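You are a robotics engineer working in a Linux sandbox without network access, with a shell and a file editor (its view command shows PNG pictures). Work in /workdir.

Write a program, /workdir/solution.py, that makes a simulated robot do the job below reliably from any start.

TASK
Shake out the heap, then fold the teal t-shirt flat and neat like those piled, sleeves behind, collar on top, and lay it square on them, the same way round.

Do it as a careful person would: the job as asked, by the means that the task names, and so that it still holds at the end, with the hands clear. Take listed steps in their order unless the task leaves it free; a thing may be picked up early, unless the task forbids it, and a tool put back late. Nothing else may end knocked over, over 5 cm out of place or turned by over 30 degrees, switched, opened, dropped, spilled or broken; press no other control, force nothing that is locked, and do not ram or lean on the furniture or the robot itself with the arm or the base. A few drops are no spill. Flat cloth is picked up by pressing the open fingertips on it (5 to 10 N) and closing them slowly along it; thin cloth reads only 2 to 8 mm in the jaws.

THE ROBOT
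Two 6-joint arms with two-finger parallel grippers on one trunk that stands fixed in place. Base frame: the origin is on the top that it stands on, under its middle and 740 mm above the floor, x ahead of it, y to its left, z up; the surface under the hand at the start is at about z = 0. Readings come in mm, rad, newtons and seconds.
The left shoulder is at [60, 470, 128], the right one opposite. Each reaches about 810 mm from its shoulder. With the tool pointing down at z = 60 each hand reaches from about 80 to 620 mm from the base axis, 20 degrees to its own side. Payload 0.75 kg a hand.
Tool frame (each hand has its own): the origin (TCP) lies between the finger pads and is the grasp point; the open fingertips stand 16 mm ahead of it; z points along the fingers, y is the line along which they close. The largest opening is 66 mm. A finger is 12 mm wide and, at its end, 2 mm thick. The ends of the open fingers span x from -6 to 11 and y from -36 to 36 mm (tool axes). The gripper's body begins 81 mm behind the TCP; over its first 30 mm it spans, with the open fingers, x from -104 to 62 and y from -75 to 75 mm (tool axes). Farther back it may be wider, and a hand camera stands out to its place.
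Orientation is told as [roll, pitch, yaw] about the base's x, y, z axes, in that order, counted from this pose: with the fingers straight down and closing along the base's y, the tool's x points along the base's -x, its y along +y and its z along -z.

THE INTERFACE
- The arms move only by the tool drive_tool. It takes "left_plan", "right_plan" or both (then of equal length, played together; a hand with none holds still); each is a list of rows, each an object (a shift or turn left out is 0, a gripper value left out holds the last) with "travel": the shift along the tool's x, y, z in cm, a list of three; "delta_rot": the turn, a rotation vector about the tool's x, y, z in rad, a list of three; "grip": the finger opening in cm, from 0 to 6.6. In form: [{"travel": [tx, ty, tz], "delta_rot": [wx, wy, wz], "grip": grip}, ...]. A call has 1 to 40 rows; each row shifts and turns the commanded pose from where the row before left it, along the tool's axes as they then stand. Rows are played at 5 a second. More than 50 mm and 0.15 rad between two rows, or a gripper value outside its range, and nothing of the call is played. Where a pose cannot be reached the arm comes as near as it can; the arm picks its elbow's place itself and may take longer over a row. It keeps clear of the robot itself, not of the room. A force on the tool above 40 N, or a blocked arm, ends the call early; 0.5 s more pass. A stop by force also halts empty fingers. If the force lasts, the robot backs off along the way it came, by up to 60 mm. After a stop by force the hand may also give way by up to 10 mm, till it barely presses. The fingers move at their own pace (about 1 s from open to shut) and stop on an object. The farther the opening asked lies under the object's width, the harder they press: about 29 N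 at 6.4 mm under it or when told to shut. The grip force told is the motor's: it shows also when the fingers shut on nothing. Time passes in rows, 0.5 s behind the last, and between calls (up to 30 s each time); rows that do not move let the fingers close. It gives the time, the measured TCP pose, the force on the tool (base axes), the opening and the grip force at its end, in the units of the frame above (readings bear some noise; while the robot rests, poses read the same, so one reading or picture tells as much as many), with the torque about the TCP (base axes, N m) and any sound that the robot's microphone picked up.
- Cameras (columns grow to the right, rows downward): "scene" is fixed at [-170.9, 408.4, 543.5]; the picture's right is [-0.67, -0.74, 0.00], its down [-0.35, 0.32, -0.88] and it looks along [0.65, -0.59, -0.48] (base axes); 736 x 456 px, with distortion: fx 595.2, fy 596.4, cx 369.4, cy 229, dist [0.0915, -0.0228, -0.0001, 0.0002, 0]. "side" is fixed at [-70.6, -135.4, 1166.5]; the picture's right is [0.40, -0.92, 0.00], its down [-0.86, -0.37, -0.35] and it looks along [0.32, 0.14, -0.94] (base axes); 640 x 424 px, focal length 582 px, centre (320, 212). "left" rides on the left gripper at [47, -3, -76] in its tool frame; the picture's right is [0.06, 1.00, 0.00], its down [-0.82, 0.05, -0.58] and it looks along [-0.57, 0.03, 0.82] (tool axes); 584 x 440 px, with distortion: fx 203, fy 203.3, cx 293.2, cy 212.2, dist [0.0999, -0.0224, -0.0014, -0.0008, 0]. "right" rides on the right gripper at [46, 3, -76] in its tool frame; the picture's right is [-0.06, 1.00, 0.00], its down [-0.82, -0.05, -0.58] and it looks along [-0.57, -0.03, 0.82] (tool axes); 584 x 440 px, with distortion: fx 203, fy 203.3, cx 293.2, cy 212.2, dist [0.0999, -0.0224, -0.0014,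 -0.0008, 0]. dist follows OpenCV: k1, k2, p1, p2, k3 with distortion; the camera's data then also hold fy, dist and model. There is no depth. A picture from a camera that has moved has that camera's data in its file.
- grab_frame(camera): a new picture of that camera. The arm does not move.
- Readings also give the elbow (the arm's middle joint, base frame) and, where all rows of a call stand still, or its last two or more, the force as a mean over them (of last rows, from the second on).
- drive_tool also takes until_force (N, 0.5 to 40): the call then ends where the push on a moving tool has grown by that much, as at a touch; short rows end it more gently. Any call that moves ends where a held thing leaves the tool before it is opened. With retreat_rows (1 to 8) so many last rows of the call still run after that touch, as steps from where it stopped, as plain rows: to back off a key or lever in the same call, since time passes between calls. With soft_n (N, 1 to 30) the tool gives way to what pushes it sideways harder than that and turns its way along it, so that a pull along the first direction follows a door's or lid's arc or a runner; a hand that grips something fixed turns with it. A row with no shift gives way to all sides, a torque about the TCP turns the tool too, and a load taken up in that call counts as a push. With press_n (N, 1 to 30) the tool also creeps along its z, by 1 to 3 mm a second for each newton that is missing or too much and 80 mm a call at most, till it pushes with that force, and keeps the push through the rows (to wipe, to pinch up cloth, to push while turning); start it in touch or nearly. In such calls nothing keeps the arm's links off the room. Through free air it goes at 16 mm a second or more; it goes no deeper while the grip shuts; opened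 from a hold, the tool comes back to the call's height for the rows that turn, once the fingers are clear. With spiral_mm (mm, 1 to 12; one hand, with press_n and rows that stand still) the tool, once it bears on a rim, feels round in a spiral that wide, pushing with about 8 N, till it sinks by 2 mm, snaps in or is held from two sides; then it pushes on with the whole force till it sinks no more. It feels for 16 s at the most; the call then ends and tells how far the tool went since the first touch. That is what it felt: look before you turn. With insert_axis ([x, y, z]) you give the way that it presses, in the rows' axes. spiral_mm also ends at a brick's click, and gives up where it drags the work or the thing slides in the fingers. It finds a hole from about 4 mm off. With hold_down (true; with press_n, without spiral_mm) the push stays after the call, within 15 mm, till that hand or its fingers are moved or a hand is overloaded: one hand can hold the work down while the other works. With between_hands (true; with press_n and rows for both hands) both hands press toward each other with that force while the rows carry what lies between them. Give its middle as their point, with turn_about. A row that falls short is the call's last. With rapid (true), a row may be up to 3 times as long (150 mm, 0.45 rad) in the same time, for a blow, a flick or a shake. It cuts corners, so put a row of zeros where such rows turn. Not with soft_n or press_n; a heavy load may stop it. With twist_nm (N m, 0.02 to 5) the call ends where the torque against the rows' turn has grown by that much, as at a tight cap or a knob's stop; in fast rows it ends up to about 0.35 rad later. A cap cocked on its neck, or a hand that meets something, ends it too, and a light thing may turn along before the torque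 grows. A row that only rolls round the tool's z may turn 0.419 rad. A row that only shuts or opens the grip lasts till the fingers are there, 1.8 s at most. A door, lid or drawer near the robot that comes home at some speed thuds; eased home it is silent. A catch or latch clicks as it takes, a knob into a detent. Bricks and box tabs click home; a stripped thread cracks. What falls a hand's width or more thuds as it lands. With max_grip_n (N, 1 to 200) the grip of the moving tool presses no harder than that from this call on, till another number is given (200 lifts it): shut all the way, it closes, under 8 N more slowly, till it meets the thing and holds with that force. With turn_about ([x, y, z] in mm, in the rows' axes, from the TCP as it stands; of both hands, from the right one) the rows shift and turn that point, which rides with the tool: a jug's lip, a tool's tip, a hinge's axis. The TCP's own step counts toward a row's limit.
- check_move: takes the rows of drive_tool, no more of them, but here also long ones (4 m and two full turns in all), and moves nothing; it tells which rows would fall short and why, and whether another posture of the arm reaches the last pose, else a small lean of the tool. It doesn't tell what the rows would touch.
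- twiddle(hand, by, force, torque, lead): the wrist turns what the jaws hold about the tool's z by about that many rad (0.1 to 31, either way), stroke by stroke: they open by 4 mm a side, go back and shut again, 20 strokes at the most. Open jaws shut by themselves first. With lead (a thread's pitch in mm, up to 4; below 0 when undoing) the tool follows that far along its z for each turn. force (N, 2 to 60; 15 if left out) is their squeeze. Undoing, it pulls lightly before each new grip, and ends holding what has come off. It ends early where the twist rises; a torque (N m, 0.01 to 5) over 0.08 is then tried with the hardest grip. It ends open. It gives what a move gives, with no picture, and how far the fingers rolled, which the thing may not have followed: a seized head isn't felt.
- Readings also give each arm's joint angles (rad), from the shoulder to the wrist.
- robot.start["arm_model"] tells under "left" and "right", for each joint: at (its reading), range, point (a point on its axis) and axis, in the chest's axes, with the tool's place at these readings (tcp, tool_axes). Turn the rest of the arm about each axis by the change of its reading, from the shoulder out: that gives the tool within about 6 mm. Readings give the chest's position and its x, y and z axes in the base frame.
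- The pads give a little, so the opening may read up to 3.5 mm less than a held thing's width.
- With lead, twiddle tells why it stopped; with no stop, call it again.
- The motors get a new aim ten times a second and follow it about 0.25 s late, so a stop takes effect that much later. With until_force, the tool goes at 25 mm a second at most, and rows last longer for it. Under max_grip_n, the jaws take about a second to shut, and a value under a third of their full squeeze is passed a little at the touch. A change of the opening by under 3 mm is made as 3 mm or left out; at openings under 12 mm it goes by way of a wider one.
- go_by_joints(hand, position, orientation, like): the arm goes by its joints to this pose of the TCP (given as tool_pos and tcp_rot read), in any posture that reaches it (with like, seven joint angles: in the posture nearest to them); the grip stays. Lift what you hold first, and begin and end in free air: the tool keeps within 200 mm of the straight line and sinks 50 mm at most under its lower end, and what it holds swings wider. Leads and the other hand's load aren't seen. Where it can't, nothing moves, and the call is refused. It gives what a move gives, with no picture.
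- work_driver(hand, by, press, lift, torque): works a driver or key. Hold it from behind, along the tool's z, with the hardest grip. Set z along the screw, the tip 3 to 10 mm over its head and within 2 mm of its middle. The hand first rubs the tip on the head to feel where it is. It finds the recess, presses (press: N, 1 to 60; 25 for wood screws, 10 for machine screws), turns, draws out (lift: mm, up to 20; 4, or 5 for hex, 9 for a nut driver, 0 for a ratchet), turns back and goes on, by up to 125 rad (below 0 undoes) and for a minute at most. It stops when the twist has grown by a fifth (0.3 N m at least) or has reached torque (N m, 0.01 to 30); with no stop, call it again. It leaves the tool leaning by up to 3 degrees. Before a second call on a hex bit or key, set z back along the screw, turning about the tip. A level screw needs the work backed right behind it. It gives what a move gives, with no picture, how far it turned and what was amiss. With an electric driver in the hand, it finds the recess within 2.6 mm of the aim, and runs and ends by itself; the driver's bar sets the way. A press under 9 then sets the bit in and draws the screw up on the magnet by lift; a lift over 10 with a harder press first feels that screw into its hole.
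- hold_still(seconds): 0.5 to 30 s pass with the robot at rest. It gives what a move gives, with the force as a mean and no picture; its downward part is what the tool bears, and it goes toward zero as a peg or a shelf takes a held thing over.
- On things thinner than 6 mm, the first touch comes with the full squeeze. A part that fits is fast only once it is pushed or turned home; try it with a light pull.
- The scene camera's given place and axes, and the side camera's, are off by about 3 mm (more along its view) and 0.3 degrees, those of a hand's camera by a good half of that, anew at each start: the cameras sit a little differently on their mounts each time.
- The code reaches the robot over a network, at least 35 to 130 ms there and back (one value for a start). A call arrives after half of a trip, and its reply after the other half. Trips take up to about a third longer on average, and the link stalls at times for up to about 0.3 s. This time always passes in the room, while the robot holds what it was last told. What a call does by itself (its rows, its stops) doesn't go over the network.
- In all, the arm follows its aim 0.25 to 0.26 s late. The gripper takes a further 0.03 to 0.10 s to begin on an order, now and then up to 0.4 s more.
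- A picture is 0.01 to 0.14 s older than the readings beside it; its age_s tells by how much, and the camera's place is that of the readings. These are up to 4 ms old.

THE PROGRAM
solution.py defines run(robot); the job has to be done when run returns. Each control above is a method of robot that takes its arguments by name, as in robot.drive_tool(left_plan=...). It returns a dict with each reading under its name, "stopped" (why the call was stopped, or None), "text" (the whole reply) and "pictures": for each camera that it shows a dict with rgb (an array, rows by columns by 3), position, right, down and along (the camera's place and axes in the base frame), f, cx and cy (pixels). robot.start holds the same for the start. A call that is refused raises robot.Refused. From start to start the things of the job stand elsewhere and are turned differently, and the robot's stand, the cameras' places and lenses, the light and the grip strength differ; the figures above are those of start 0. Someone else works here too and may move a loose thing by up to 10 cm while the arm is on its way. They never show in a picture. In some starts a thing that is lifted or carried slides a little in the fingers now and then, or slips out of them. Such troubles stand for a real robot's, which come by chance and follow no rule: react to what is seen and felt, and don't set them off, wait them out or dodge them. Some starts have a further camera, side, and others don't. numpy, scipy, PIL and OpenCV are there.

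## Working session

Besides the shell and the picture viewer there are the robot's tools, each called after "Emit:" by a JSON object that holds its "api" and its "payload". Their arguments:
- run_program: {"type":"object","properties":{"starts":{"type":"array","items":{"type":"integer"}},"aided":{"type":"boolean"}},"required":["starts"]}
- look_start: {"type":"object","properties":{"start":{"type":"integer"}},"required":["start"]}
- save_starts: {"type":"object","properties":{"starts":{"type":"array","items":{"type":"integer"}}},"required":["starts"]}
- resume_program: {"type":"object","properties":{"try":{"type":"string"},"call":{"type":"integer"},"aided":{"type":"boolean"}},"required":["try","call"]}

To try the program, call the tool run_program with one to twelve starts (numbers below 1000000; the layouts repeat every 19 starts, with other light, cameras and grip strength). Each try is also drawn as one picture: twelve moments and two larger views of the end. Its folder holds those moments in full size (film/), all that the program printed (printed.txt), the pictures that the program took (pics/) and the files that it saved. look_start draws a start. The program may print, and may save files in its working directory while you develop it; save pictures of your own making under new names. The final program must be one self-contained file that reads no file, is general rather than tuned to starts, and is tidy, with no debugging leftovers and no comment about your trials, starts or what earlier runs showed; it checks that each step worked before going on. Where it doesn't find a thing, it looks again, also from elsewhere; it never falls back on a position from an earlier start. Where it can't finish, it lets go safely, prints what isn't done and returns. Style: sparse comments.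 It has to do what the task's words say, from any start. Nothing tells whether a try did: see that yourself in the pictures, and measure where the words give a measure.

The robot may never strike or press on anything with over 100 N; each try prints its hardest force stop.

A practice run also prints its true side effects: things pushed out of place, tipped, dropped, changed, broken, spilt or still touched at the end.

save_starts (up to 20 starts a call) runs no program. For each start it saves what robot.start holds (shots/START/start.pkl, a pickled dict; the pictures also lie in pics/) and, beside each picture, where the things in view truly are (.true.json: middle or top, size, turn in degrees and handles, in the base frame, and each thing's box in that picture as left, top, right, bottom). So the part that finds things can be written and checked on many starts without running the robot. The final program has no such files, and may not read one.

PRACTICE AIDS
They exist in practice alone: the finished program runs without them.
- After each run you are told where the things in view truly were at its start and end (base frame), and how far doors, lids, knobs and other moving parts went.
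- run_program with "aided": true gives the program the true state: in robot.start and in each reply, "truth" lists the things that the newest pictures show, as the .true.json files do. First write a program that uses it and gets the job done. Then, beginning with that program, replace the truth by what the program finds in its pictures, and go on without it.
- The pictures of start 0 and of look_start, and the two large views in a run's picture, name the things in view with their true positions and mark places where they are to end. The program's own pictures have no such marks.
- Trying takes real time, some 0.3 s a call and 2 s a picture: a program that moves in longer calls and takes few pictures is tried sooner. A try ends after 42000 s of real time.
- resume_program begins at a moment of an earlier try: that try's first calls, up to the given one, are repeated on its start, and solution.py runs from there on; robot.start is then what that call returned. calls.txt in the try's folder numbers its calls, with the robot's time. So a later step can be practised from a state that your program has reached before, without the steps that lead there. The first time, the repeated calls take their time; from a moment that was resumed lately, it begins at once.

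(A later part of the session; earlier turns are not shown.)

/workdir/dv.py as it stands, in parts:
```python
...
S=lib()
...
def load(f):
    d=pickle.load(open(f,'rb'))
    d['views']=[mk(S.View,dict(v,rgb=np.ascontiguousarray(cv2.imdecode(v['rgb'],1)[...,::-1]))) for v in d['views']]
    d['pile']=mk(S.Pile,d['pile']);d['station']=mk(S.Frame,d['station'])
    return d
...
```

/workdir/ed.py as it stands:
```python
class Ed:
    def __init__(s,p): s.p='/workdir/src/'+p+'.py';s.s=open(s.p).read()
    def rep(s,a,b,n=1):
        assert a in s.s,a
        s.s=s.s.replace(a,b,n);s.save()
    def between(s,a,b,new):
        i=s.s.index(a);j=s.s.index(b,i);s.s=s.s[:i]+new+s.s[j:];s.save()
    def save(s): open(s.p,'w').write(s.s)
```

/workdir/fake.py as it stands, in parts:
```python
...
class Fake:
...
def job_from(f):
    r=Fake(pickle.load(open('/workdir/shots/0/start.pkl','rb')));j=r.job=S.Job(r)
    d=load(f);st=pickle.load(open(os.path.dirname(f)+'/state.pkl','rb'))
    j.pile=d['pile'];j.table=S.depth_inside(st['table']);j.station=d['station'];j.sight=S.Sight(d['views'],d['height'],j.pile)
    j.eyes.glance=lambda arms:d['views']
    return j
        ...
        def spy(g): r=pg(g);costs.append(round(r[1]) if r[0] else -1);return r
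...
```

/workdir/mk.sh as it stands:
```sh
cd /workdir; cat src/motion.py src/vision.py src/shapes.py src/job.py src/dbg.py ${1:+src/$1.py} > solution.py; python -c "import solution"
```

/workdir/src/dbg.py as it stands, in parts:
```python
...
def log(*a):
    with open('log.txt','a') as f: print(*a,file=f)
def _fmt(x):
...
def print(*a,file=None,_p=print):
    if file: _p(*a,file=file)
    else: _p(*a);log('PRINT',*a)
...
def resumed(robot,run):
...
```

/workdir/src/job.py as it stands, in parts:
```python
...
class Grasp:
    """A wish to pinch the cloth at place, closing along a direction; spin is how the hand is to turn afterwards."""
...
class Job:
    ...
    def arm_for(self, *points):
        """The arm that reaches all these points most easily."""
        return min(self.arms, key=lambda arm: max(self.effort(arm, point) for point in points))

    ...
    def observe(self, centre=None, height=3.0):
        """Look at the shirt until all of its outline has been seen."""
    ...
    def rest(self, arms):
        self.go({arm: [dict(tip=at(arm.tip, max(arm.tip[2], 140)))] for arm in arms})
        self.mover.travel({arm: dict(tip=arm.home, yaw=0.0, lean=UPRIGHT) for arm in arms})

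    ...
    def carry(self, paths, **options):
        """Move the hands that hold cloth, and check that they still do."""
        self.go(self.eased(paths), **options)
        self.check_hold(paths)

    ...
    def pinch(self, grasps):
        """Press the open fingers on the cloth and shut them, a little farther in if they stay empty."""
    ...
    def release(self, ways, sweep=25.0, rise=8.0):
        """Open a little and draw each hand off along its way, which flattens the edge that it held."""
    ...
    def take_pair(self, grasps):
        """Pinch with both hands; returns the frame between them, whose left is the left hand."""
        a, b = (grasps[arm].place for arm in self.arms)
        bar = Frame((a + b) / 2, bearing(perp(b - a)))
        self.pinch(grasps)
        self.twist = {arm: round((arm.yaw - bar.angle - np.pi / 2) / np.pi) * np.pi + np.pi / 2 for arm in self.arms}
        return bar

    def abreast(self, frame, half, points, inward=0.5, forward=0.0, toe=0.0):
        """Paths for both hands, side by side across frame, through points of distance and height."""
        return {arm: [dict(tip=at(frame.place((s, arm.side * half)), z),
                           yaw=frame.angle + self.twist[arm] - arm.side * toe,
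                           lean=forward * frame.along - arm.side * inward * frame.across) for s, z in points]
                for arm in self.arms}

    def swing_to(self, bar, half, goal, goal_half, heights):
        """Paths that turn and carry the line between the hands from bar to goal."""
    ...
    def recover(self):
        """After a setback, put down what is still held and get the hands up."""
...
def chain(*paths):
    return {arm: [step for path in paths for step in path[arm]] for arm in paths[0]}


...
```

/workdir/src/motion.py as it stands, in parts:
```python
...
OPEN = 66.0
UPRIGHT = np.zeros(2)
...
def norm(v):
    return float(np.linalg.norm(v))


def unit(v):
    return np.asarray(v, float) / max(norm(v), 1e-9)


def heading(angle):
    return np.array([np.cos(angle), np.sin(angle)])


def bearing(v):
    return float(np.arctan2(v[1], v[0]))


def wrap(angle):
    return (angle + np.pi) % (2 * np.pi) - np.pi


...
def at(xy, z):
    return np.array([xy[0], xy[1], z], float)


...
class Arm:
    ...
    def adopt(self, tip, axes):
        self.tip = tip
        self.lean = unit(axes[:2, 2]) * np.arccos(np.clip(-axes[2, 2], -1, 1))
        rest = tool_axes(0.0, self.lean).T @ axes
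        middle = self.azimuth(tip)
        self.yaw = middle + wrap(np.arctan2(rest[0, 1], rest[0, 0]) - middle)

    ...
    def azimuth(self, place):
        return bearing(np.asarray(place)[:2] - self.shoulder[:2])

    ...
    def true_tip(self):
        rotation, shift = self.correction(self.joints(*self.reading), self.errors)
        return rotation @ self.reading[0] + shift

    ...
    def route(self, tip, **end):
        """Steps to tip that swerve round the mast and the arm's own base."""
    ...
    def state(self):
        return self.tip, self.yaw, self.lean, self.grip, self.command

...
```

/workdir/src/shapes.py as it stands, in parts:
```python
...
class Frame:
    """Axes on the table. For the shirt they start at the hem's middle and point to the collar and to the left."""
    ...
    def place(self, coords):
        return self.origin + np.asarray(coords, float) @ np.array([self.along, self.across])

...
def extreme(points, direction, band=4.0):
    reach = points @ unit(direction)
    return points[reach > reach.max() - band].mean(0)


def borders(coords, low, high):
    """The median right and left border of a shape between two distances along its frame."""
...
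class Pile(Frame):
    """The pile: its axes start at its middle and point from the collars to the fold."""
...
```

View /workdir/start0/pics/000_scene.png

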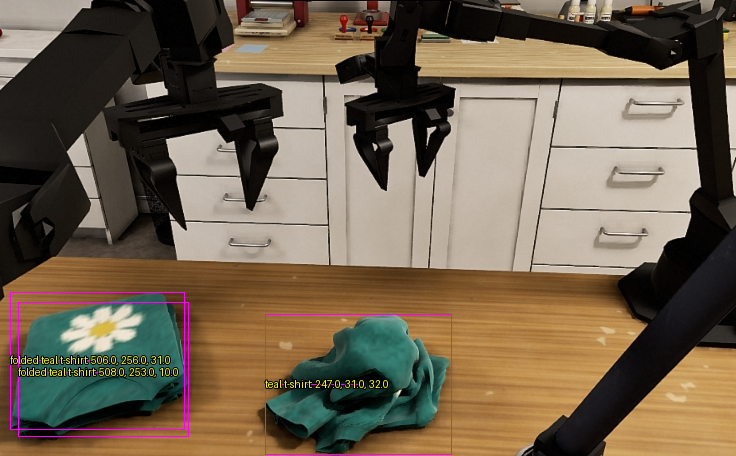

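View /workdir/v/a.png

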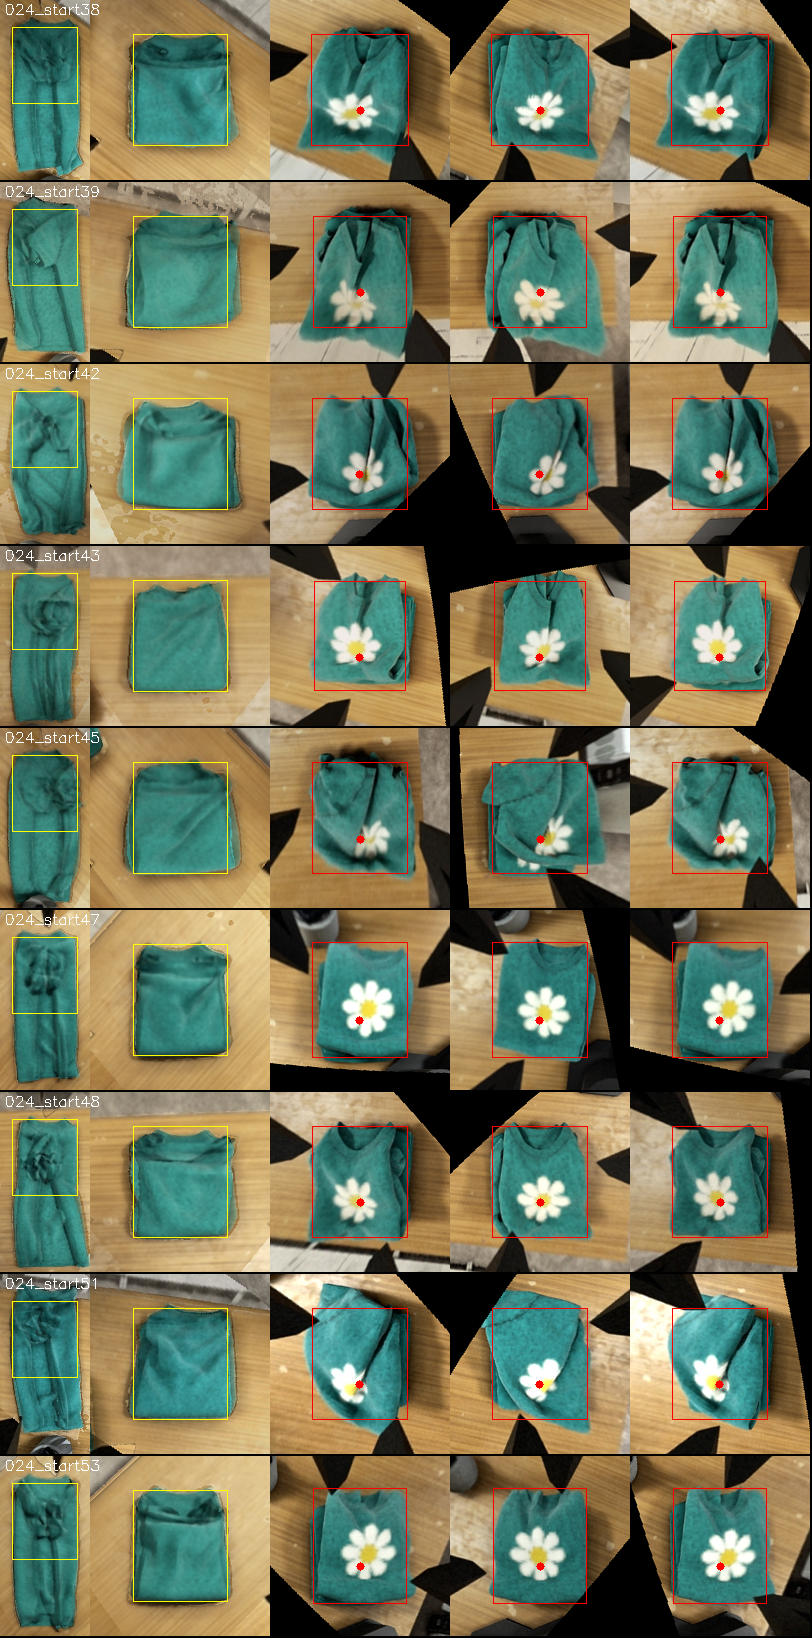

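```bash
cd /workdir && cat st.py; cat dv.py; cat src/e14.py; ls; for r in runs/024_start*; do echo $r; grep -m1 '^pile' $r/log.txt | cut -c1-120; grep -n '< fold_half\|> find_pile\|> stack' $r/log.txt | cut -c1-120; done
```

```text
from dv import *
import time
start=pickle.load(open('shots/0/start.pkl','rb'))
class R: pass
r=R();r.start=start
T=pickle.load(open('tables.pkl','rb'));P=pickle.load(open('piles.pkl','rb'))
np.set_printoptions(precision=0,suppress=True)
ims=[]
for k in range(19):
    j=S.Job(r);tm=S.hull(np.array(T[k]));j.table=S.depth_inside(tm);j.pile=S.Pile(P[k][0],P[k][1]-np.pi/2,222,187,36)
    t=time.time();j.plan_station();f=j.station
    o=f.place(S.SHIRT_OUTLINE)
    print(k,f.origin,'%.0f'%np.degrees(f.angle),'awk %.0f'%j.awkwardness(f),'edge %.0f'%S.sample(j.table,o).min(),'pile %.0f'%S.sample(S.depth_inside(~j.pile.footprint()),o).min(),
      'short',[round(a.distance(f.place((424,143*a.side)))-a.reach(445)) for a in j.arms],'half',[round(a.distance(f.place((360,70*a.side)))) for a in j.arms],'%.1fs'%(time.time()-t))
    c=Canvas(np.dstack([tm*90+j.open_top()*60]*3).astype(np.uint8),(-300,700,-600,600),0.55);c.line(o,(255,255,255));c.dot(j.pile.flower,(255,255,0));c.text(str(k));ims.append(c.im)
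sheet(ims,5)
"""dump viewer helpers"""
import pickle,glob,sys,os,importlib.util
import numpy as np,cv2
def lib():
    src=''.join(open(f'/workdir/src/{n}.py').read() for n in ('motion','vision','shapes','job'))
    import types
    m=types.ModuleType('S');exec(compile(src,'S','exec'),m.__dict__);return m
S=lib()
def mk(cls,d):
    if not d: return None
    o=object.__new__(cls);o.__dict__.update(d);return o
def load(f):
    d=pickle.load(open(f,'rb'))
    d['views']=[mk(S.View,dict(v,rgb=np.ascontiguousarray(cv2.imdecode(v['rgb'],1)[...,::-1]))) for v in d['views']]
    d['pile']=mk(S.Pile,d['pile']);d['station']=mk(S.Frame,d['station'])
    return d
def mosaic(views,h,slant=1.3):
    acc=np.zeros(S.MAP_X.shape+(3,));w=np.zeros(S.MAP_X.shape)
    for v in views:
        p=v.plan(h,slant).astype(float)
        k=(p.max(-1)>0)*(0.02+(S.is_teal(p)|v.is_wood(p))*1.0)*(v.focal[0]/v.position[2])**2
        acc+=p*k[...,None];w+=k
    return (acc/np.maximum(w,1e-9)[...,None]).astype(np.uint8)
class Canvas:
    def __init__(s,img,box=(-150,650,-480,480),z=1.0):
        s.z=z;(u0,v0),(u1,v1)=S.cells([(box[1],box[3]),(box[0],box[2])]).astype(int)
        u0,v0=max(u0,0),max(v0,0);s.o=np.array([u0,v0])
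        s.im=cv2.resize(np.ascontiguousarray(img[v0:v1,u0:u1]),None,fx=z,fy=z,interpolation=cv2.INTER_CUBIC);s.sl=(slice(v0,v1),slice(u0,u1))
    def px(s,p): return np.round((S.cells(np.asarray(p)[...,:2])-s.o+.5)*s.z-.5).astype(np.int32)
    def line(s,p,c,closed=True): cv2.polylines(s.im,[s.px(p)],closed,c,1)
    def dot(s,p,c,r=3): cv2.circle(s.im,tuple(int(a) for a in s.px(p)),r,c,-1)
    def mask(s,m,c):
        m=cv2.resize(m[s.sl].astype(np.uint8),s.im.shape[1::-1],interpolation=cv2.INTER_NEAREST)
        cv2.drawContours(s.im,cv2.findContours(m,cv2.RETR_LIST,cv2.CHAIN_APPROX_NONE)[0],-1,c,1)
    def text(s,t,row=0): cv2.putText(s.im,t,(4,14+14*row),0,.45,(255,255,0),1)
def sheet(ims,cols,out='/workdir/v/a.png'):
    h=max(i.shape[0] for i in ims);w=max(i.shape[1] for i in ims)
    ims=[np.pad(i,((0,h-i.shape[0]+2),(0,w-i.shape[1]+2),(0,0))) for i in ims]
    while len(ims)%cols: ims.append(ims[0]*0)
    cv2.imwrite(out,np.vstack([np.hstack(ims[i:i+cols]) for i in range(0,len(ims),cols)])[...,::-1])
def draw(f,z=1.0,box=(-150,650,-480,480),fit=False):
    d=load(f);h=d['height'];c=Canvas(mosaic(d['views'],h),box,z)
    if 'close' not in f:
        s=S.Sight(d['views'],h,d['pile']);c.mask(s.cloth,(255,0,255))
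        if fit and len(s.points):
            m=s.points.mean(0);c=Canvas(mosaic(d['views'],h),(m[0]-fit,m[0]+fit,m[1]-fit,m[1]+fit),z);c.mask(s.cloth,(255,0,255))
    st=os.path.dirname(f)+'/state.pkl'
    if os.path.exists(st) and not fit: c.mask(pickle.load(open(st,'rb'))['table'],(0,0,255))
    if d['pile']: c.line(d['pile'].corners()[[0,2,6,4]],(255,0,0))
    if d['station'] and 'survey' in f: c.line(d['station'].place(S.SHIRT_OUTLINE),(255,255,255))
    c.text(f.split('runs/')[-1][:-4]);return c.im
if __name__=='__main__':
    cols=int(sys.argv[1]);z=float(sys.argv[2]);fit=int(sys.argv[3])
    fs=[f for a in sys.argv[4:] for f in sorted(glob.glob('/workdir/runs/'+a+'*.pkl')) if 'state' not in f]
    sheet([draw(f,z,fit=fit) for f in fs],cols)

def experiment(robot):
    j=Job(robot);m=j.mover;rng=np.random.default_rng(0);out=[]
    m.travel({a:dict(tip=a.home,yaw=0.,lean=UPRIGHT) for a in j.arms})
    for r in j.arms:
      for op in (45.,0.):
        m.travel({a:dict(tip=at((170,150*a.side),150) if a is r else a.home,yaw=a.azimuth((170,150*a.side)),lean=UPRIGHT,grip=op) for a in j.arms})
        for k in range(170):
            b=rng.uniform(-.5,1.5)*r.side;place=heading(b)*rng.uniform(55,125);z=rng.choice([0.,20.,40.])
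            yaw=r.azimuth(place)+rng.uniform(-2.5,2.5);lean=-heading(b+rng.uniform(-1.2,1.2))*rng.uniform(0,.6)
            st=r.state();rows=[]
            for step in (dict(tip=at(heading(b)*190,z+30),yaw=yaw,lean=lean),dict(tip=at(place,z))):
                rr,poses,s2=r.leg(step,1);rows+=rr;r.restore(s2)
            pose=r.command;r.restore(st)
            t=robot.check_move(**{r.name+'_plan':rows})['text']
            out.append((r.name,op,pose,t))
    pickle.dump(out,open('mast.pkl','wb'))
cls.py
crop.py
dv.py
ed.py
fake.py
fake2.py
fake3.py
fv.py
hm.py
lay.py
lay2.py
lay3.py
lay4.py
mk.sh
mont.py
old
ort.py
pics
piles.pkl
pk.py
pv.py
raw.py
reg.py
reg2.py
reg3.py
runs
seq.py
shots
solution.py
src
st.py
stack.py
start0
t1.py
t2.py
t3.py
t4.py
tables.pkl
util.py
v
wp.py
runs/024_start38
pile Pile([511.7 258.3],-20.1,225x194x35,fl [550.7 242.3]) station Frame([65.9 15.1],-14.3) (array([ 0.6,  0.2, -0. , -1
12:> find_pile call 27 [17 views]
206:< fold_half Frame([256.4 -16.5],-8.6)
207:> find_pile call 167 [3 views, [550.7 242.3]]
216:> stack call 173 [Frame([256.4 -16.5],-8.6)]
runs/024_start39
pile Pile([517.6 131.2],-47.3,225x186x35,fl [547.2 101.8]) station Frame([67.2 -5.7],-32.6) (array([-0.7,  0.5, -0.8,  2
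12:> find_pile call 27 [17 views]
170:< fold_half Frame([230.2 -87.8],-33.0)
171:> find_pile call 144 [3 views, [547.2 101.8]]
180:> stack call 150 [Frame([230.2 -87.8],-33.0)]
runs/024_start41
pile Pile([420.1  85.6],-71.6,224x192x37,fl [433.8  45.9]) station Frame([ 82.5 -14.9],-44.2) (array([ 0.1,  0.2, -0.6, 
12:> find_pile call 27 [17 views]
runs/024_start42
pile Pile([ 296.8 -477.3],176.5,221x190x35,fl [ 255.8 -473.9]) station Frame([ 91.4 -28.5],11.7) (array([ 0.7, -0.1,  0.
12:> find_pile call 27 [18 views]
251:< fold_half Frame([260.5  24.6],13.9)
252:> find_pile call 200 [3 views, [ 255.8 -473.9]]
261:> stack call 206 [Frame([260.5  24.6],13.9)]
runs/024_start43
pile Pile([270.4 270.6],14.1,215x181x32,fl [310.7 280.8]) station Frame([59.2 -6.9],-7.1) (array([ 0.7, -0.6, -0.4,  0.3
12:> find_pile call 27 [18 views]
220:< fold_half Frame([260.9 -38.9],0.0)
221:> find_pile call 182 [3 views, [310.7 280.8]]
230:> stack call 188 [Frame([260.9 -38.9],0.0)]
runs/024_start44
pile Pile([310.8 133.6],-62.8,222x185x36,fl [330.6  96. ]) station Frame([ 34.2 -58.8],-32.0) (array([ 0.5,  0.1, -0.8, 
12:> find_pile call 27 [18 views]
runs/024_start45
pile Pile([486.9 281.1],-47.9,223x188x35,fl [515.9 250.4]) station Frame([60.4  4.2],-8.1) (array([ 0.6, -0. , -0.2, -2.
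12:> find_pile call 27 [18 views]
217:< fold_half Frame([231.9 -12.3],0.5)
218:> find_pile call 177 [3 views, [515.9 250.4]]
227:> stack call 183 [Frame([231.9 -12.3],0.5)]
runs/024_start47
pile Pile([ 49.8 228.6],55.1,224x188x35,fl [ 74.8 262.4]) station Frame([113.7 -74.8],3.3) (array([ 0.6, -0.3,  0.1,  0.
12:> find_pile call 27 [18 views]
289:< fold_half Frame([301.9 -78.7],-3.1)
290:> find_pile call 244 [3 views, [ 74.8 262.4]]
299:> stack call 250 [Frame([301.9 -78.7],-3.1)]
runs/024_start48
pile Pile([363.6 340.5],7.2,221x189x36,fl [405.2 344.8]) station Frame([ 82.4 -20.3],-2.7) (array([-1.3,  0.2,  0.7,  3.
12:> find_pile call 27 [18 views]
186:< fold_half Frame([298.1 -23.6],-2.1)
187:> find_pile call 150 [3 views, [405.2 344.8]]
196:> stack call 156 [Frame([298.1 -23.6],-2.1)]
runs/024_start51
pile Pile([339.4 119.7],-30.4,222x191x39,fl [374.3  96.8]) station Frame([ 57.6 -24.3],-38.8) (array([-0.7,  0.2, -0. , 
12:> find_pile call 27 [17 views]
185:< fold_half Frame([ 189.8 -109.5],-37.2)
186:> find_pile call 168 [3 views, [374.3  96.8]]
195:> stack call 174 [Frame([ 189.8 -109.5],-37.2)]
runs/024_start53
pile Pile([-133.6  258.4],68.6,228x188x35,fl [-119.1  297. ]) station Frame([ 84.2 -47.9],2.1) (array([ 0.3,  0.3, -1.1,
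12:> find_pile call 27 [18 views]
249:< fold_half Frame([282.8 -45.6],2.2)
250:> find_pile call 204 [3 views, [-119.1  297. ]]
259:> stack call 210 [Frame([282.8 -45.6],2.2)]
runs/024_start55
pile Pile([427.4 161.6],-39.5,221x186x36,fl [461.  136.2]) station Frame([67.1 -7.5],-34.2) (array([-0.4,  0.1, -0.1,  1
12:> find_pile call 27 [18 views]
```

```bash
cd /workdir && cat > pl.py <<'E'
from dv import *
P=pickle.load(open('piles.pkl','rb'))
np.set_printoptions(precision=0,suppress=True)
for k in range(19):
    p=S.Pile(P[k][0],P[k][1]-np.pi/2,222,187,36)
    o=[]
    for s in (-100,40,105):
        o.append([round(S.norm(p.place((s,58*sd))-(60,470*sd))) for sd in (1,-1)])
    print(k,p.origin,round(np.degrees(S.wrap(p.angle))),o)
E
python pl.py; python st.py >/dev/null
```

```text
0 [506. 256.] -21 [[393, 782], [533, 804], [598, 822]]
1 [520. 136.] -47 [[487, 729], [621, 697], [684, 692]]
2 [473. 191.] -43 [[415, 750], [549, 715], [613, 708]]
3 [415.  85.] -61 [[448, 666], [578, 589], [640, 561]]
4 [ 301. -481.] 178 [[1068, 346], [1027, 209], [1014, 147]]
5 [273. 273.] 14 [[194, 675], [272, 745], [322, 784]]
6 [308. 139.] -62 [[332, 687], [465, 587], [528, 547]]
7 [485. 283.] -48 [[408, 849], [526, 797], [584, 780]]
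8 [493. 154.] -11 [[421, 670], [552, 725], [614, 758]]
9 [ 50. 224.] 55 [[316, 579], [183, 696], [127, 753]]
10 [359. 337.] 8 [[212, 764], [338, 831], [400, 868]]
11 [368. 384.] 20 [[205, 800], [326, 892], [387, 938]]
12 [249. 295.] -17 [[143, 743], [277, 729], [341, 731]]
13 [333. 121.] -31 [[329, 613], [465, 590], [528, 590]]
14 [344. 372.] -16 [[204, 832], [343, 834], [407, 842]]
15 [-150.  280.] -10 [[320, 778], [213, 709], [179, 685]]
16 [421. 180.] -30 [[358, 695], [498, 686], [563, 692]]
17 [425. 170.] -39 [[376, 704], [515, 674], [580, 669]]
18 [299. 149.] -22 [[285, 615], [410, 606], [471, 613]]
```

View /workdir/v/a.png

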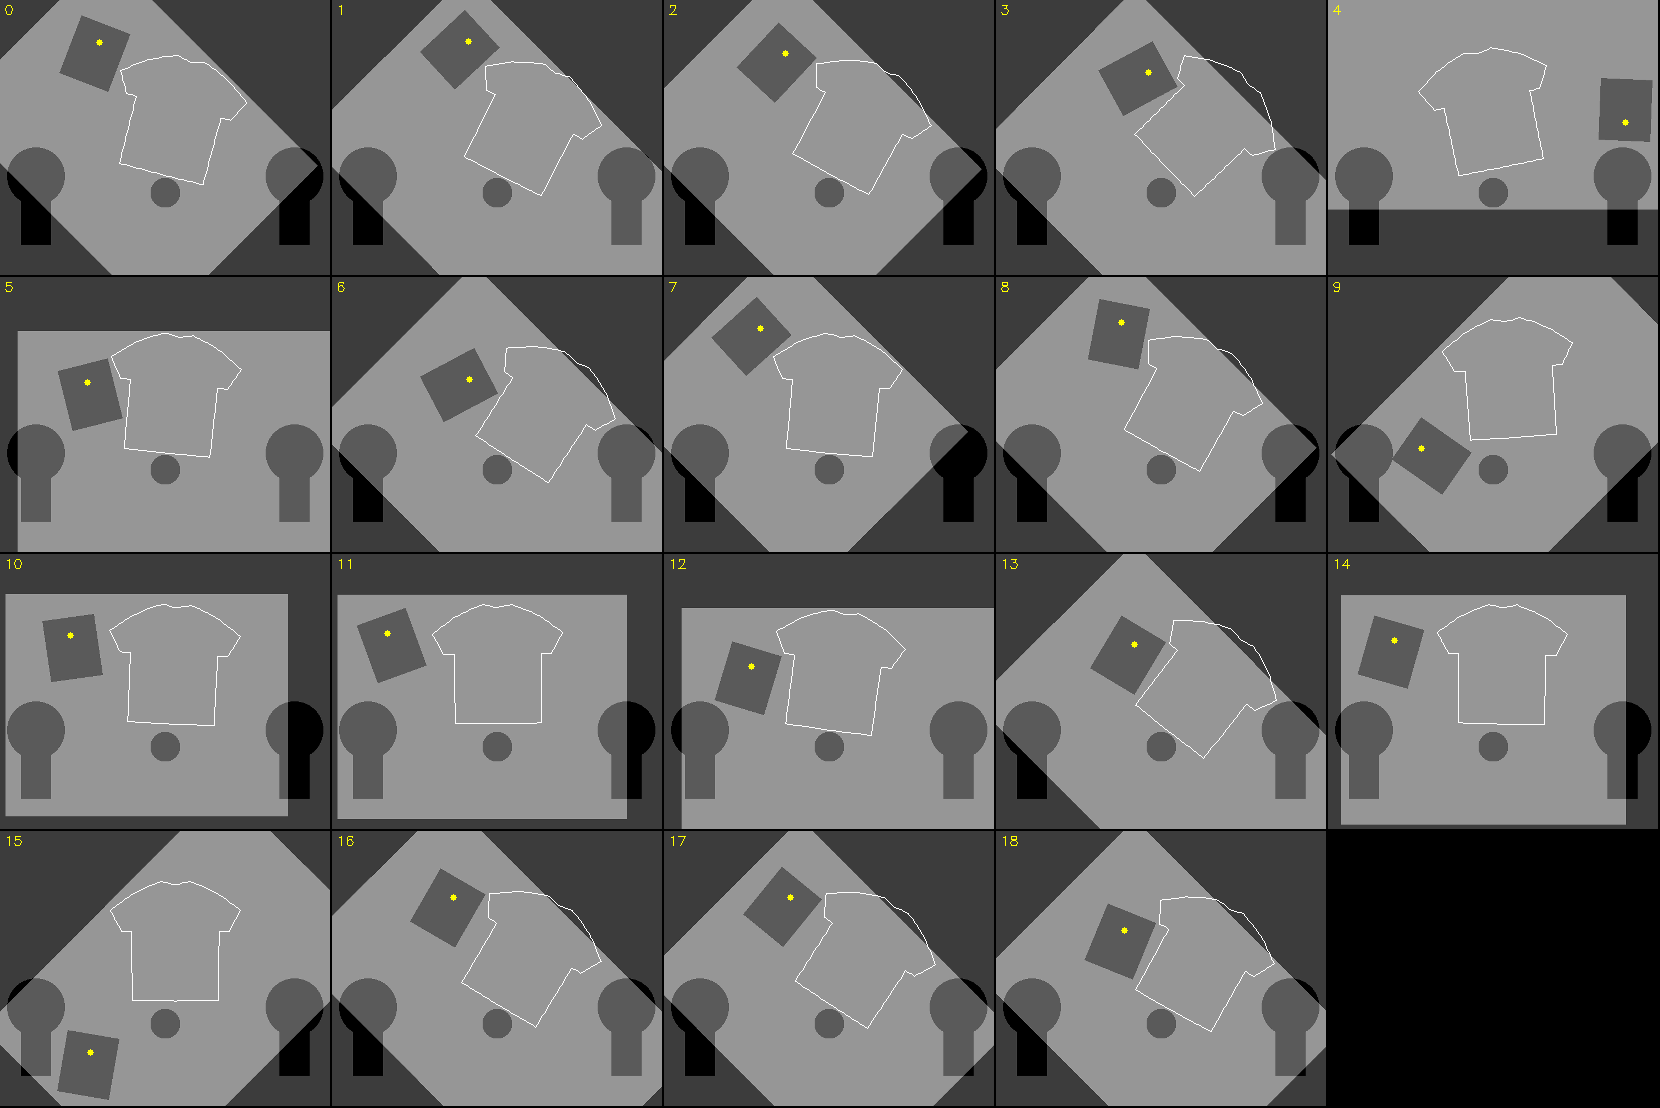

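```bash
cd /workdir; for s in 15 34; do python - <<E
import json,glob
for f in sorted(glob.glob('shots/$s/**/*.true.json',recursive=True))[:4]:
    d=json.load(open(f))
    print(f,str(d)[:600])
E
done; sed -n 195,230p runs/024_start38/log.txt | cut -c1-220; sed -n 160,175p runs/024_start38/calls.txt | cut -c1-200; cat pk.py
```

```text
shots/15/pics/000_left.true.json {'time_s': 0.0, 'things': [{'name': 'teal t-shirt', 'centre': [223.0, 113.0, 32.0], 'corners': [[99.0, 138.0, 8.0], [132.0, 55.0, 2.0], [345.0, 118.0, 4.0], [321.0, 169.0, 4.0]], 'top_z': 111.0, 'own_corners': [[263.0, 182.0, 1.0], [230.0, 117.0, 1.0], [114.0, 126.0, 1.0], [318.0, 117.0, 1.0]], 'lies_open': 0.21, 'neck': [158.0, 56.0, 5.0], 'box': [-21, -24, 172, 99]}]}
shots/15/pics/000_right.true.json {'time_s': 0.0, 'things': [{'name': 'teal t-shirt', 'centre': [223.0, 113.0, 32.0], 'corners': [[99.0, 138.0, 8.0], [132.0, 55.0, 2.0], [345.0, 118.0, 4.0], [321.0, 169.0, 4.0]], 'top_z': 111.0, 'own_corners': [[263.0, 182.0, 1.0], [230.0, 117.0, 1.0], [114.0, 126.0, 1.0], [318.0, 117.0, 1.0]], 'lies_open': 0.21, 'neck': [158.0, 56.0, 5.0]}]}
shots/15/pics/000_scene.true.json {'time_s': 0.0, 'things': [{'name': 'teal t-shirt', 'centre': [223.0, 113.0, 32.0], 'corners': [[99.0, 138.0, 8.0], [132.0, 55.0, 2.0], [345.0, 118.0, 4.0], [321.0, 169.0, 4.0]], 'top_z': 111.0, 'own_corners': [[263.0, 182.0, 1.0], [230.0, 117.0, 1.0], [114.0, 126.0, 1.0], [318.0, 117.0, 1.0]], 'lies_open': 0.21, 'neck': [158.0, 56.0, 5.0], 'box': [404, 290, 494, 386]}]}
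shots/15/pics/000_side.true.json {'time_s': 0.0, 'things': [{'name': 'teal t-shirt', 'centre': [223.0, 113.0, 32.0], 'corners': [[99.0, 138.0, 8.0], [132.0, 55.0, 2.0], [345.0, 118.0, 4.0], [321.0, 169.0, 4.0]], 'top_z': 111.0, 'own_corners': [[263.0, 182.0, 1.0], [230.0, 117.0, 1.0], [114.0, 126.0, 1.0], [318.0, 117.0, 1.0]], 'lies_open': 0.21, 'neck': [158.0, 56.0, 5.0], 'box': [246, 191, 319, 293]}]}
shots/34/pics/000_left.true.json {'time_s': 0.0, 'things': [{'name': 'teal t-shirt', 'centre': [223.0, 113.0, 32.0], 'corners': [[99.0, 138.0, 8.0], [132.0, 55.0, 2.0], [345.0, 118.0, 4.0], [321.0, 169.0, 4.0]], 'top_z': 111.0, 'own_corners': [[263.0, 182.0, 1.0], [230.0, 117.0, 1.0], [114.0, 126.0, 1.0], [318.0, 117.0, 1.0]], 'lies_open': 0.21, 'neck': [158.0, 56.0, 5.0], 'box': [65, -27, 233, 134]}]}
shots/34/pics/000_right.true.json {'time_s': 0.0, 'things': [{'name': 'teal t-shirt', 'centre': [223.0, 113.0, 32.0], 'corners': [[99.0, 138.0, 8.0], [132.0, 55.0, 2.0], [345.0, 118.0, 4.0], [321.0, 169.0, 4.0]], 'top_z': 111.0, 'own_corners': [[263.0, 182.0, 1.0], [230.0, 117.0, 1.0], [114.0, 126.0, 1.0], [318.0, 117.0, 1.0]], 'lies_open': 0.21, 'neck': [158.0, 56.0, 5.0]}]}
shots/34/pics/000_scene.true.json {'time_s': 0.0, 'things': [{'name': 'teal t-shirt', 'centre': [223.0, 113.0, 32.0], 'corners': [[99.0, 138.0, 8.0], [132.0, 55.0, 2.0], [345.0, 118.0, 4.0], [321.0, 169.0, 4.0]], 'top_z': 111.0, 'own_corners': [[263.0, 182.0, 1.0], [230.0, 117.0, 1.0], [114.0, 126.0, 1.0], [318.0, 117.0, 1.0]], 'lies_open': 0.21, 'neck': [158.0, 56.0, 5.0], 'box': [354, 177, 447, 241]}]}
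shots/34/pics/000_side.true.json {'time_s': 0.0, 'things': [{'name': 'teal t-shirt', 'centre': [223.0, 113.0, 32.0], 'corners': [[99.0, 138.0, 8.0], [132.0, 55.0, 2.0], [345.0, 118.0, 4.0], [321.0, 169.0, 4.0]], 'top_z': 111.0, 'own_corners': [[263.0, 182.0, 1.0], [230.0, 117.0, 1.0], [114.0, 126.0, 1.0], [318.0, 117.0, 1.0]], 'lies_open': 0.21, 'neck': [158.0, 56.0, 5.0], 'box': [236, 160, 310, 257]}]}
  go 155 t238 real 1613  | l [80. 69.  4.] e [ 2. -2.  8.] F [ 0. -2.  7.] o 44.8 | r [ 60. -64.   3.] e [3. 4. 7.] F [ 1. -0. 12.] o 44.8
  go 156 t239 real 1623  | l [80. 69.  1.] e [ 2. -4. 11.] F [-1.  3. 12.] o 44.8
  go 157 t242 real 1656  | l [80. 69.  1.] e [ 7. -4. 11.] F [ 2.  4. 12.] o 4.2 | r [ 60. -64.   3.] e [8. 4. 9.] F [ 2. -4. 11.] o 1.9
  go 158 t245 real 1700  | l [256.  49. 170.] e [-4.  5. -1.] F [-7. 10. -4.] o 4.2 | r [236. -85. 170.] e [-4. -4. -1.] F [-5. -9. -5.] o 1.9
  reg 14(7,7.3) -
  go 162 t248 real 1745  | l [438.  24.  28.] e [-4.  0.  1.] F [-19.  14.  -0.] o 4.2 | r [ 418. -110.   28.] e [-8. -1. -0.] F [-10.  -6.   2.] o 1.9
  go 163 t251 real 1773  | l [463.  20. 138.] e [ -2.   0. -16.] F [ 6. -5. -4.] o 28.1 | r [ 443. -113.  138.] e [ -4.  -0. -15.] F [ 1.  1. -7.] o 28.1
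> observe call 163 [[376.4 -35.2], 12.00]
  go 164 t253 real 1774  | l [270. 134. 360.] e [-2.  1. -6.] F [ 4. -6.  2.] o 66.1 | r [ 259. -197.  360.] e [-3. -0. -5.] F [ 1.  1. -7.] o 66.1
< observe Sight(41380,white 0)
  dump 11 look calls 167
< fold_half Frame([256.4 -16.5],-8.6)
> find_pile call 167 [3 views, [550.7 242.3]]
> view_closely call 167 [[550.7 242.3]]
  reg 129(3,2.0) 111(5,1.9)
  go 168 t258 real 1781  | l [467. 415. 290.] e [-2.  1. -3.] F [-12.  -1.  -9.] o 66.1
  reg 52(14,11.0)
  go 171 t261 real 1784  | l [393. 198. 290.] e [-0.  1.  1.] F [ -8.  10. -10.] o 66.1
< view_closely 4 views
  dump 12 close calls 173
< find_pile 4 views
> stack call 173 [Frame([256.4 -16.5],-8.6)]
> pinch call 173 [{left:G([279.2 -20. ],-9,sp -1.0)}]
< plan_grasps [{left:{yaw:-1.72, lean:[0. 0.], grip:66.00}}, 6.29]
  reg 100(5,0.8)
  go 174 t266 real 1789  | l [279. -20. 135.] e [ 4. -0. -1.] F [-9. 23. -6.] o 66.1 | r [ 290. -410.  300.] e [ 2. -1.  0.] F [3. 1. 4.] o 66.1
  reg 40(5,2.1)
  go 177 t268 real 1793  | l [279. -20.  40.] e [ 4. -3.  5.] F [ 1. -3.  4.] o 66.1
  go 178 t269 real 1807  | l [279. -20.  -5.] e [ 3. -2. 11.] F [  4. -10.  14.] o 65.7
  go 179 t272 real 1871  | l [279. -20.  -5.] e [11. -1. 11.] F [ 5. -4. 12.] o 7.2
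  go 180 t275 real 1914  | l [385. -36. 290.] e [  0.  -2. -14.] F [ 13. -22.  11.] o 6.8
  go 181 t279 real 1961  | l [363. 319. 294.] e [ 1. -0. -6.] F [12. -7.  7.] o 6.8
  spy hang left lean [-0. -0.] z axis [  0.2   0.2 -10. ] x axis [3.2 9.5 0.2] along [ 9.3 -3.8] tip [-161.2    0.2]
  go 184 t283 real 2033  | l [576. 232.  50.] e [-2. -2.  3.] F [ 6. -4.  8.] o 7.2
  spy down left lean [-0.6  0.2] z axis [  0.1  -0.  -10. ] x axis [3.3 9.4 0. ] along [ 9.3 -3.8] tip [66.4 -2.6]
  go 187 t286 real 2073  | l [603. 221. 160.] e [ -2.  -1. -19.] F [ 7. -3. -4.] o 28.1
160 245.3 s grab_frame
161 245.5 s grab_frame
162 248.2 s drive_tool
163 250.6 s drive_tool
164 253.1 s drive_tool
165 253.2 s grab_frame
166 253.6 s grab_frame
167 254.1 s grab_frame
168 257.8 s drive_tool
169 257.8 s grab_frame
170 258.1 s grab_frame
171 260.9 s drive_tool
172 261.0 s grab_frame
173 261.3 s grab_frame
174 265.9 s drive_tool
175 266.0 s grab_frame
"""peeks and final of runs. pk.py zoom run..."""
from dv import *
z=float(sys.argv[1]);ims=[];cols=int(os.environ.get('COLS',6))
def inframe(m,fr,box,z):
    sv=np.stack(np.meshgrid(np.arange(box[1],box[0],-2/z),np.arange(box[2],-box[2],-2/z),indexing='ij'),-1)
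    return cv2.remap(m,S.cells(fr.place(sv)).astype(np.float32),None,cv2.INTER_CUBIC),lambda c:(int((box[2]-c[1])*z/2),int((box[1]-c[0])*z/2))
for r in [f for a in sys.argv[2:] for f in sorted(glob.glob('runs/'+a+'*'))]:
    for f in sorted(glob.glob(r+'/p[0-9]*.jpg')):
        im=cv2.imread(f)[...,::-1];h,w=im.shape[:2];im=im[:int(h*.8),w//2-int(h*.45):w//2+int(h*.45)] if 'left' in f or 'right' in f else im
        im=cv2.resize(im,None,fx=z*396/im.shape[1],fy=z*396/im.shape[1],interpolation=cv2.INTER_AREA);cv2.putText(im,r[5:8]+os.path.basename(f)[3:-4],(4,14),0,.45,(255,255,0),1);ims.append(im)
    for f in sorted(glob.glob(r+'/*_final.pkl')):
        d=load(f);p=d['pile'];fr=S.Frame(p.origin,p.angle+np.pi)
        for v in [v for v in d['views'] if v.focal[0]<260][:2]:
            im,px=inframe(v.plan(55,2.5),fr,(-160,160,180),z*2.2);cv2.rectangle(im,px((p.length/2,p.width/2)),px((-p.length/2,-p.width/2)),(255,0,0),1)
            cv2.circle(im,px(fr.coords(p.flower)),4,(255,0,0),-1);ims.append(im)
    while len(ims)%cols: ims.append(ims[0]*0)
sheet(ims,cols)
```

```bash
cd /workdir && cp -r src old/src_024 && python - <<'E'
from ed import Ed
m=Ed('motion')
m.rep("MAST_BALLS = np.array([[0, 0, 15, 52], [0, 0, 70, 36]] + [[0, 0, z, 22] for z in range(110, 700, 30)], float)",
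"MAST_BALLS = np.array([[0, 0, 15, 52], [0, 0, 70, 36]] + [[16 - 0.27 * z, 0, z, 24] for z in range(110, 700, 30)])")
s=Ed('shapes')
s.between("def extreme","def borders",'''def extreme(points, direction, band=4.0):
    """The middle of a shape's farthest tip in that direction."""
    reach = points @ unit(direction)
    tip = points[reach.argmax()]
    return points[(reach > reach.max() - band) & (np.linalg.norm(points - tip, axis=1) < 25)].mean(0)


''')
j=Ed('job')
j.between("        coords = strip.coords(self.observe(strip.place((collar - 110, 0)), 12.0).points)","    def recover(self):",'''        return self.packet_frame(Frame(strip.place((collar - self.pile.length, 0)), strip.angle))

    def packet_frame(self, guess):
        """Look at the packet that lies at about guess. Its frame starts at the middle of its fold and points to the collar."""
        coords = guess.coords(self.observe(guess.place((110, 0)), 12.0).points)
        fold = borders(coords[:, ::-1], -50, 50)[0]
        low, high = (guess.place((fold + s, borders(coords, fold + s - 25, fold + s + 25).mean())) for s in (40, 150))
        angle = guess.angle + wrap(bearing(high - low) - guess.angle) / 2
        return Frame(low - 40 * heading(angle), angle)

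    def flip(self, packet, goal, floor):
        """Lift the packet by both ends of its fold and lay it face up, with its fold at goal, which points away from it."""
        half = 58.0
        self.take_pair({arm: Grasp(packet.place((8, half * arm.side)), packet.along, -0.5 * arm.side * packet.across, leeway=0.2)
                        for arm in self.arms})
        self.carry(self.abreast(packet, half, [(15, 75), (35, 140), (60, 200), (80, 260)]), speed=150)
        s, z, _ = self.descent[0]
        bar, over = Frame(packet.place((80, 0)), packet.angle), Frame(goal.place((s - 22, 0)), goal.angle)
        self.carry(chain(self.swing_to(bar, half, over, half, (260, floor + z + 20)), {arm: [dict(rows=3)] for arm in self.arms}), speed=150)
        self.spy("hang", self.left)
        self.carry(chain(*(self.abreast(goal, half, [(s - 22, floor + 1.1 * z)], 0.5, -k / 2) for s, z, k in self.descent[1:])), speed=120)
        self.release({arm: goal.along for arm in self.arms})

    def stack(self, packet):
        """Lift the face-up packet by its fold and lay it on the pile."""
        pile = self.pile
        end = pile.length / 2 - 44
        spot = packet.place((23, 0))
        arm = self.arm_for(spot, pile.place((end, 0)), pile.place((-end, 0)))
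        drift = arm.azimuth(pile.place((end, 0))) - arm.azimuth(spot)
        spin = drift + wrap(pile.angle - packet.angle - np.pi - drift)
        # A deep pinch raises a ridge that keeps the hanging packet flat.
        self.pinch({arm: Grasp(spot, packet.along, opening=OPEN, spin=spin - drift, leeway=0.0)})
        self.carry({arm: [dict(tip=at(packet.place((s, 0)), z)) for s, z in self.lift]}, speed=150)
        path = [dict(tip=at(pile.place((end + s, 0)), pile.height + z), lean=-k * pile.along) for s, z, k in self.descent]
        self.carry({arm: arm.route(path[0]["tip"], yaw=arm.yaw + spin, lean=UPRIGHT) + [dict(rows=3)]}, speed=150)
        self.spy("hang", arm)
        self.carry({arm: path[1:]}, speed=120)
        self.spy("down", arm)
        self.release({arm: pile.along}, 30)

    lift = [(30, 75), (55, 130), (85, 180), (130, 290)]
    descent = [(-230, 260, 0), (-230, 185, 0), (-185, 175, 0), (-125, 140, 0.1), (-70, 90, 0.3), (-25, 40, 0.6), (0, 16, 0.6)]

''')
E
cat > src/e20.py <<'E'

def which(robot):
    import os
    n=int(os.getcwd().split('start')[-1].split('_')[0]);run=[r for r in sorted(os.listdir('/workdir/runs')) if r.startswith('024_') and r.endswith(f'start{n}')][0]
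    l=[x for x in open(f'/workdir/runs/{run}/log.txt') if x.startswith('< fold_half')][-1]
    v=[float(x) for x in re.findall(r'-?\d+\.?\d*',l.split('Frame')[1])]
    return resumed(robot,run),Frame(v[:2],np.radians(v[2]))
def experiment(robot):
    j,p=which(robot)
    p=j.packet_frame(p);log('packet',_fmt(p))
    goal=Frame(p.place((180,0)),p.angle)
    j.flip(p,goal,0.)
    q=j.packet_frame(Frame(goal.origin,goal.angle+np.pi));log('face up',_fmt(q),'in goal',goal.coords(q.origin))
    j.stack(q)
    j.rest(j.arms)
E
./mk.sh e20; ls runs/023_start4 | head; cat fake3.py
```

```text
calls.txt
film
film.png
log.txt
mast.pkl
pics
printed.txt
solution.py
from fake import *
import re
np.set_printoptions(precision=1,suppress=True)
for r in [f for a in sys.argv[1:] for f in sorted(glob.glob('runs/'+a))]:
    last=None
    for l in open(r+'/log.txt'):
        if l.startswith('  dump') and ' look ' in l: last=int(l.split()[1])
        if l.startswith('> fold_half'):
            n=[float(x) for x in re.findall(r'-?\d+\.?\d*',l.split('Frame')[1])];fr=S.Frame(n[:2],np.radians(n[2]))
            j=job_from(f'{r}/{last:02d}_look.pkl');j.observe=lambda *a:j.sight;j.spy=lambda *a:0
            for a,(e,m) in zip(j.arms,pickle.load(open(r+'/state.pkl','rb'))['arms']): a.errors=e;a.adopt(a.true_tip(),a.reading[1])
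            try:
                st=j.strip_frame(fr);gs={a:j.end_grasp(st,a) for a in j.arms}
                print(r,[(st.coords(g.place),round(S.bearing(g.closing)-st.angle,2),g.opening) for g in gs.values()],round(j.plan_grasps(gs)[1]),end=' ')
                j.fold_half(st);print('ok')
            except S.Setback as e: print(r,e,[x.name+':'+str(x.lineno) for x in traceback.extract_tb(e.__traceback__)][0:4])
```

```bash
cd /workdir && cat fake.py; cat > fake4.py <<'E'
from fake import *
import re
np.set_printoptions(precision=1,suppress=True)
for r in [f for a in sys.argv[1:] for f in sorted(glob.glob('runs/'+a))]:
    last=None
    for l in open(r+'/log.txt'):
        if l.startswith('  dump') and ' look ' in l: last=int(l.split()[1])
        if l.startswith('< fold_half'):
            n=[float(x) for x in re.findall(r'-?\d+\.?\d*',l.split('Frame')[1])];p=S.Frame(n[:2],np.radians(n[2]))
            j=job_from(f'{r}/{last:02d}_look.pkl');j.observe=lambda *a:j.sight;j.spy=lambda *a:0
            for a,(e,m) in zip(j.arms,pickle.load(open(r+'/state.pkl','rb'))['arms']): a.errors=e;a.adopt(a.true_tip(),a.reading[1])
            try:
                goal=S.Frame(p.place((180,0)),p.angle);j.flip(p,goal,0.);j.stack(S.Frame(goal.origin,goal.angle+np.pi));print(r,'ok')
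            except S.Setback as e: print(r,e,[x.name+':'+str(x.lineno) for x in traceback.extract_tb(e.__traceback__)][0:4])
E
python fake4.py '024_start*'
```

```text
"""dry run of single steps on dumped states with an ideal robot"""
from dv import *
import traceback
class Fake:
    def __init__(s,start): s.start=start;s.job=None
    def drive_tool(s,**k):
        r=dict(s.start,stopped=None,text='')
        for a in s.job.arms:
            tip,ax=a.command
            r[a.name+'_tool_pos']=tip-S.TIP*ax[:,2];r[a.name+'_tcp_rot']=S.Rot.from_matrix(ax@S.FINGERS_DOWN).as_euler('xyz')
            r[a.name+'_opening']=a.grip or 3.;r[a.name+'_wrist_force']=[0,0,12]
        return r
def job_from(f):
    r=Fake(pickle.load(open('/workdir/shots/0/start.pkl','rb')));j=r.job=S.Job(r)
    d=load(f);st=pickle.load(open(os.path.dirname(f)+'/state.pkl','rb'))
    j.pile=d['pile'];j.table=S.depth_inside(st['table']);j.station=d['station'];j.sight=S.Sight(d['views'],d['height'],j.pile)
    j.eyes.glance=lambda arms:d['views']
    return j
if __name__=='__main__':
    np.set_printoptions(precision=1,suppress=True)
    for f in [f for a in sys.argv[1:] for f in sorted(glob.glob('runs/'+a+'*.pkl'))]:
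        j=job_from(f);j.plan_station();pg=j.plan_grasps;costs=[]
        def spy(g): r=pg(g);costs.append(round(r[1]) if r[0] else -1);return r
        j.plan_grasps=spy
        try:
            j.observe();hem=j.find_hem();fr=j.shirt_frame()
            what='flat' if fr else 'hem' if hem else 'spread'
            j.lay_flat(hem) if hem else j.spread()
            print(f[9:-4],what,'ok',costs)
        except S.Setback as e: print(f[9:-4],what,e,costs,[x.name for x in traceback.extract_tb(e.__traceback__)][1:4])
runs/024_start38 ok
runs/024_start39 ok
runs/024_start42 ok
runs/024_start43 ok
runs/024_start45 ok
runs/024_start47 ok
runs/024_start48 ok
runs/024_start51 ok
runs/024_start53 ok
```

Emit:
{"api": "resume_program", "payload": {"try": "024_start38", "call": 167}}

```text
start 38: the program ran to its end; ended at 324 s after 51 calls; force stops 0; side effects: none; picture: runs/025_start38/film.png
truly, at the start (base frame, mm): teal t-shirt middle [247.0, 31.0, 32.0], its own corners (two of the hem, then the upper outer ends) [[301.0, -27.0, 1.0], [249.0, 24.0, 1.0], [292.0, 132.0, 1.0], [223.0, -60.0, 1.0]], the middle of its top edge [212.0, 110.0, 5.0], 21% lying open; folded teal t-shirt middle [506.0, 256.0, 31.0], turned 69.0 degrees; folded teal t-shirt middle [508.0, 253.0, 10.0], turned 67.0 degrees
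truly, at the end (base frame, mm): teal t-shirt middle [502.0, 270.0, 57.0], its own corners (two of the hem, then the upper outer ends) [[389.0, 234.0, 47.0], [473.0, 326.0, 49.0], [441.0, 286.0, 46.0], [417.0, 249.0, 55.0]], the middle of its top edge [405.0, 337.0, 20.0], 29% lying open; folded teal t-shirt middle [506.0, 256.0, 31.0], turned 69.0 degrees; folded teal t-shirt middle [508.0, 253.0, 10.0], turned 67.0 degrees
```

```bash
cd /workdir; ls runs | tail -3
```

```text
024_start53
024_start55
025_start38
```

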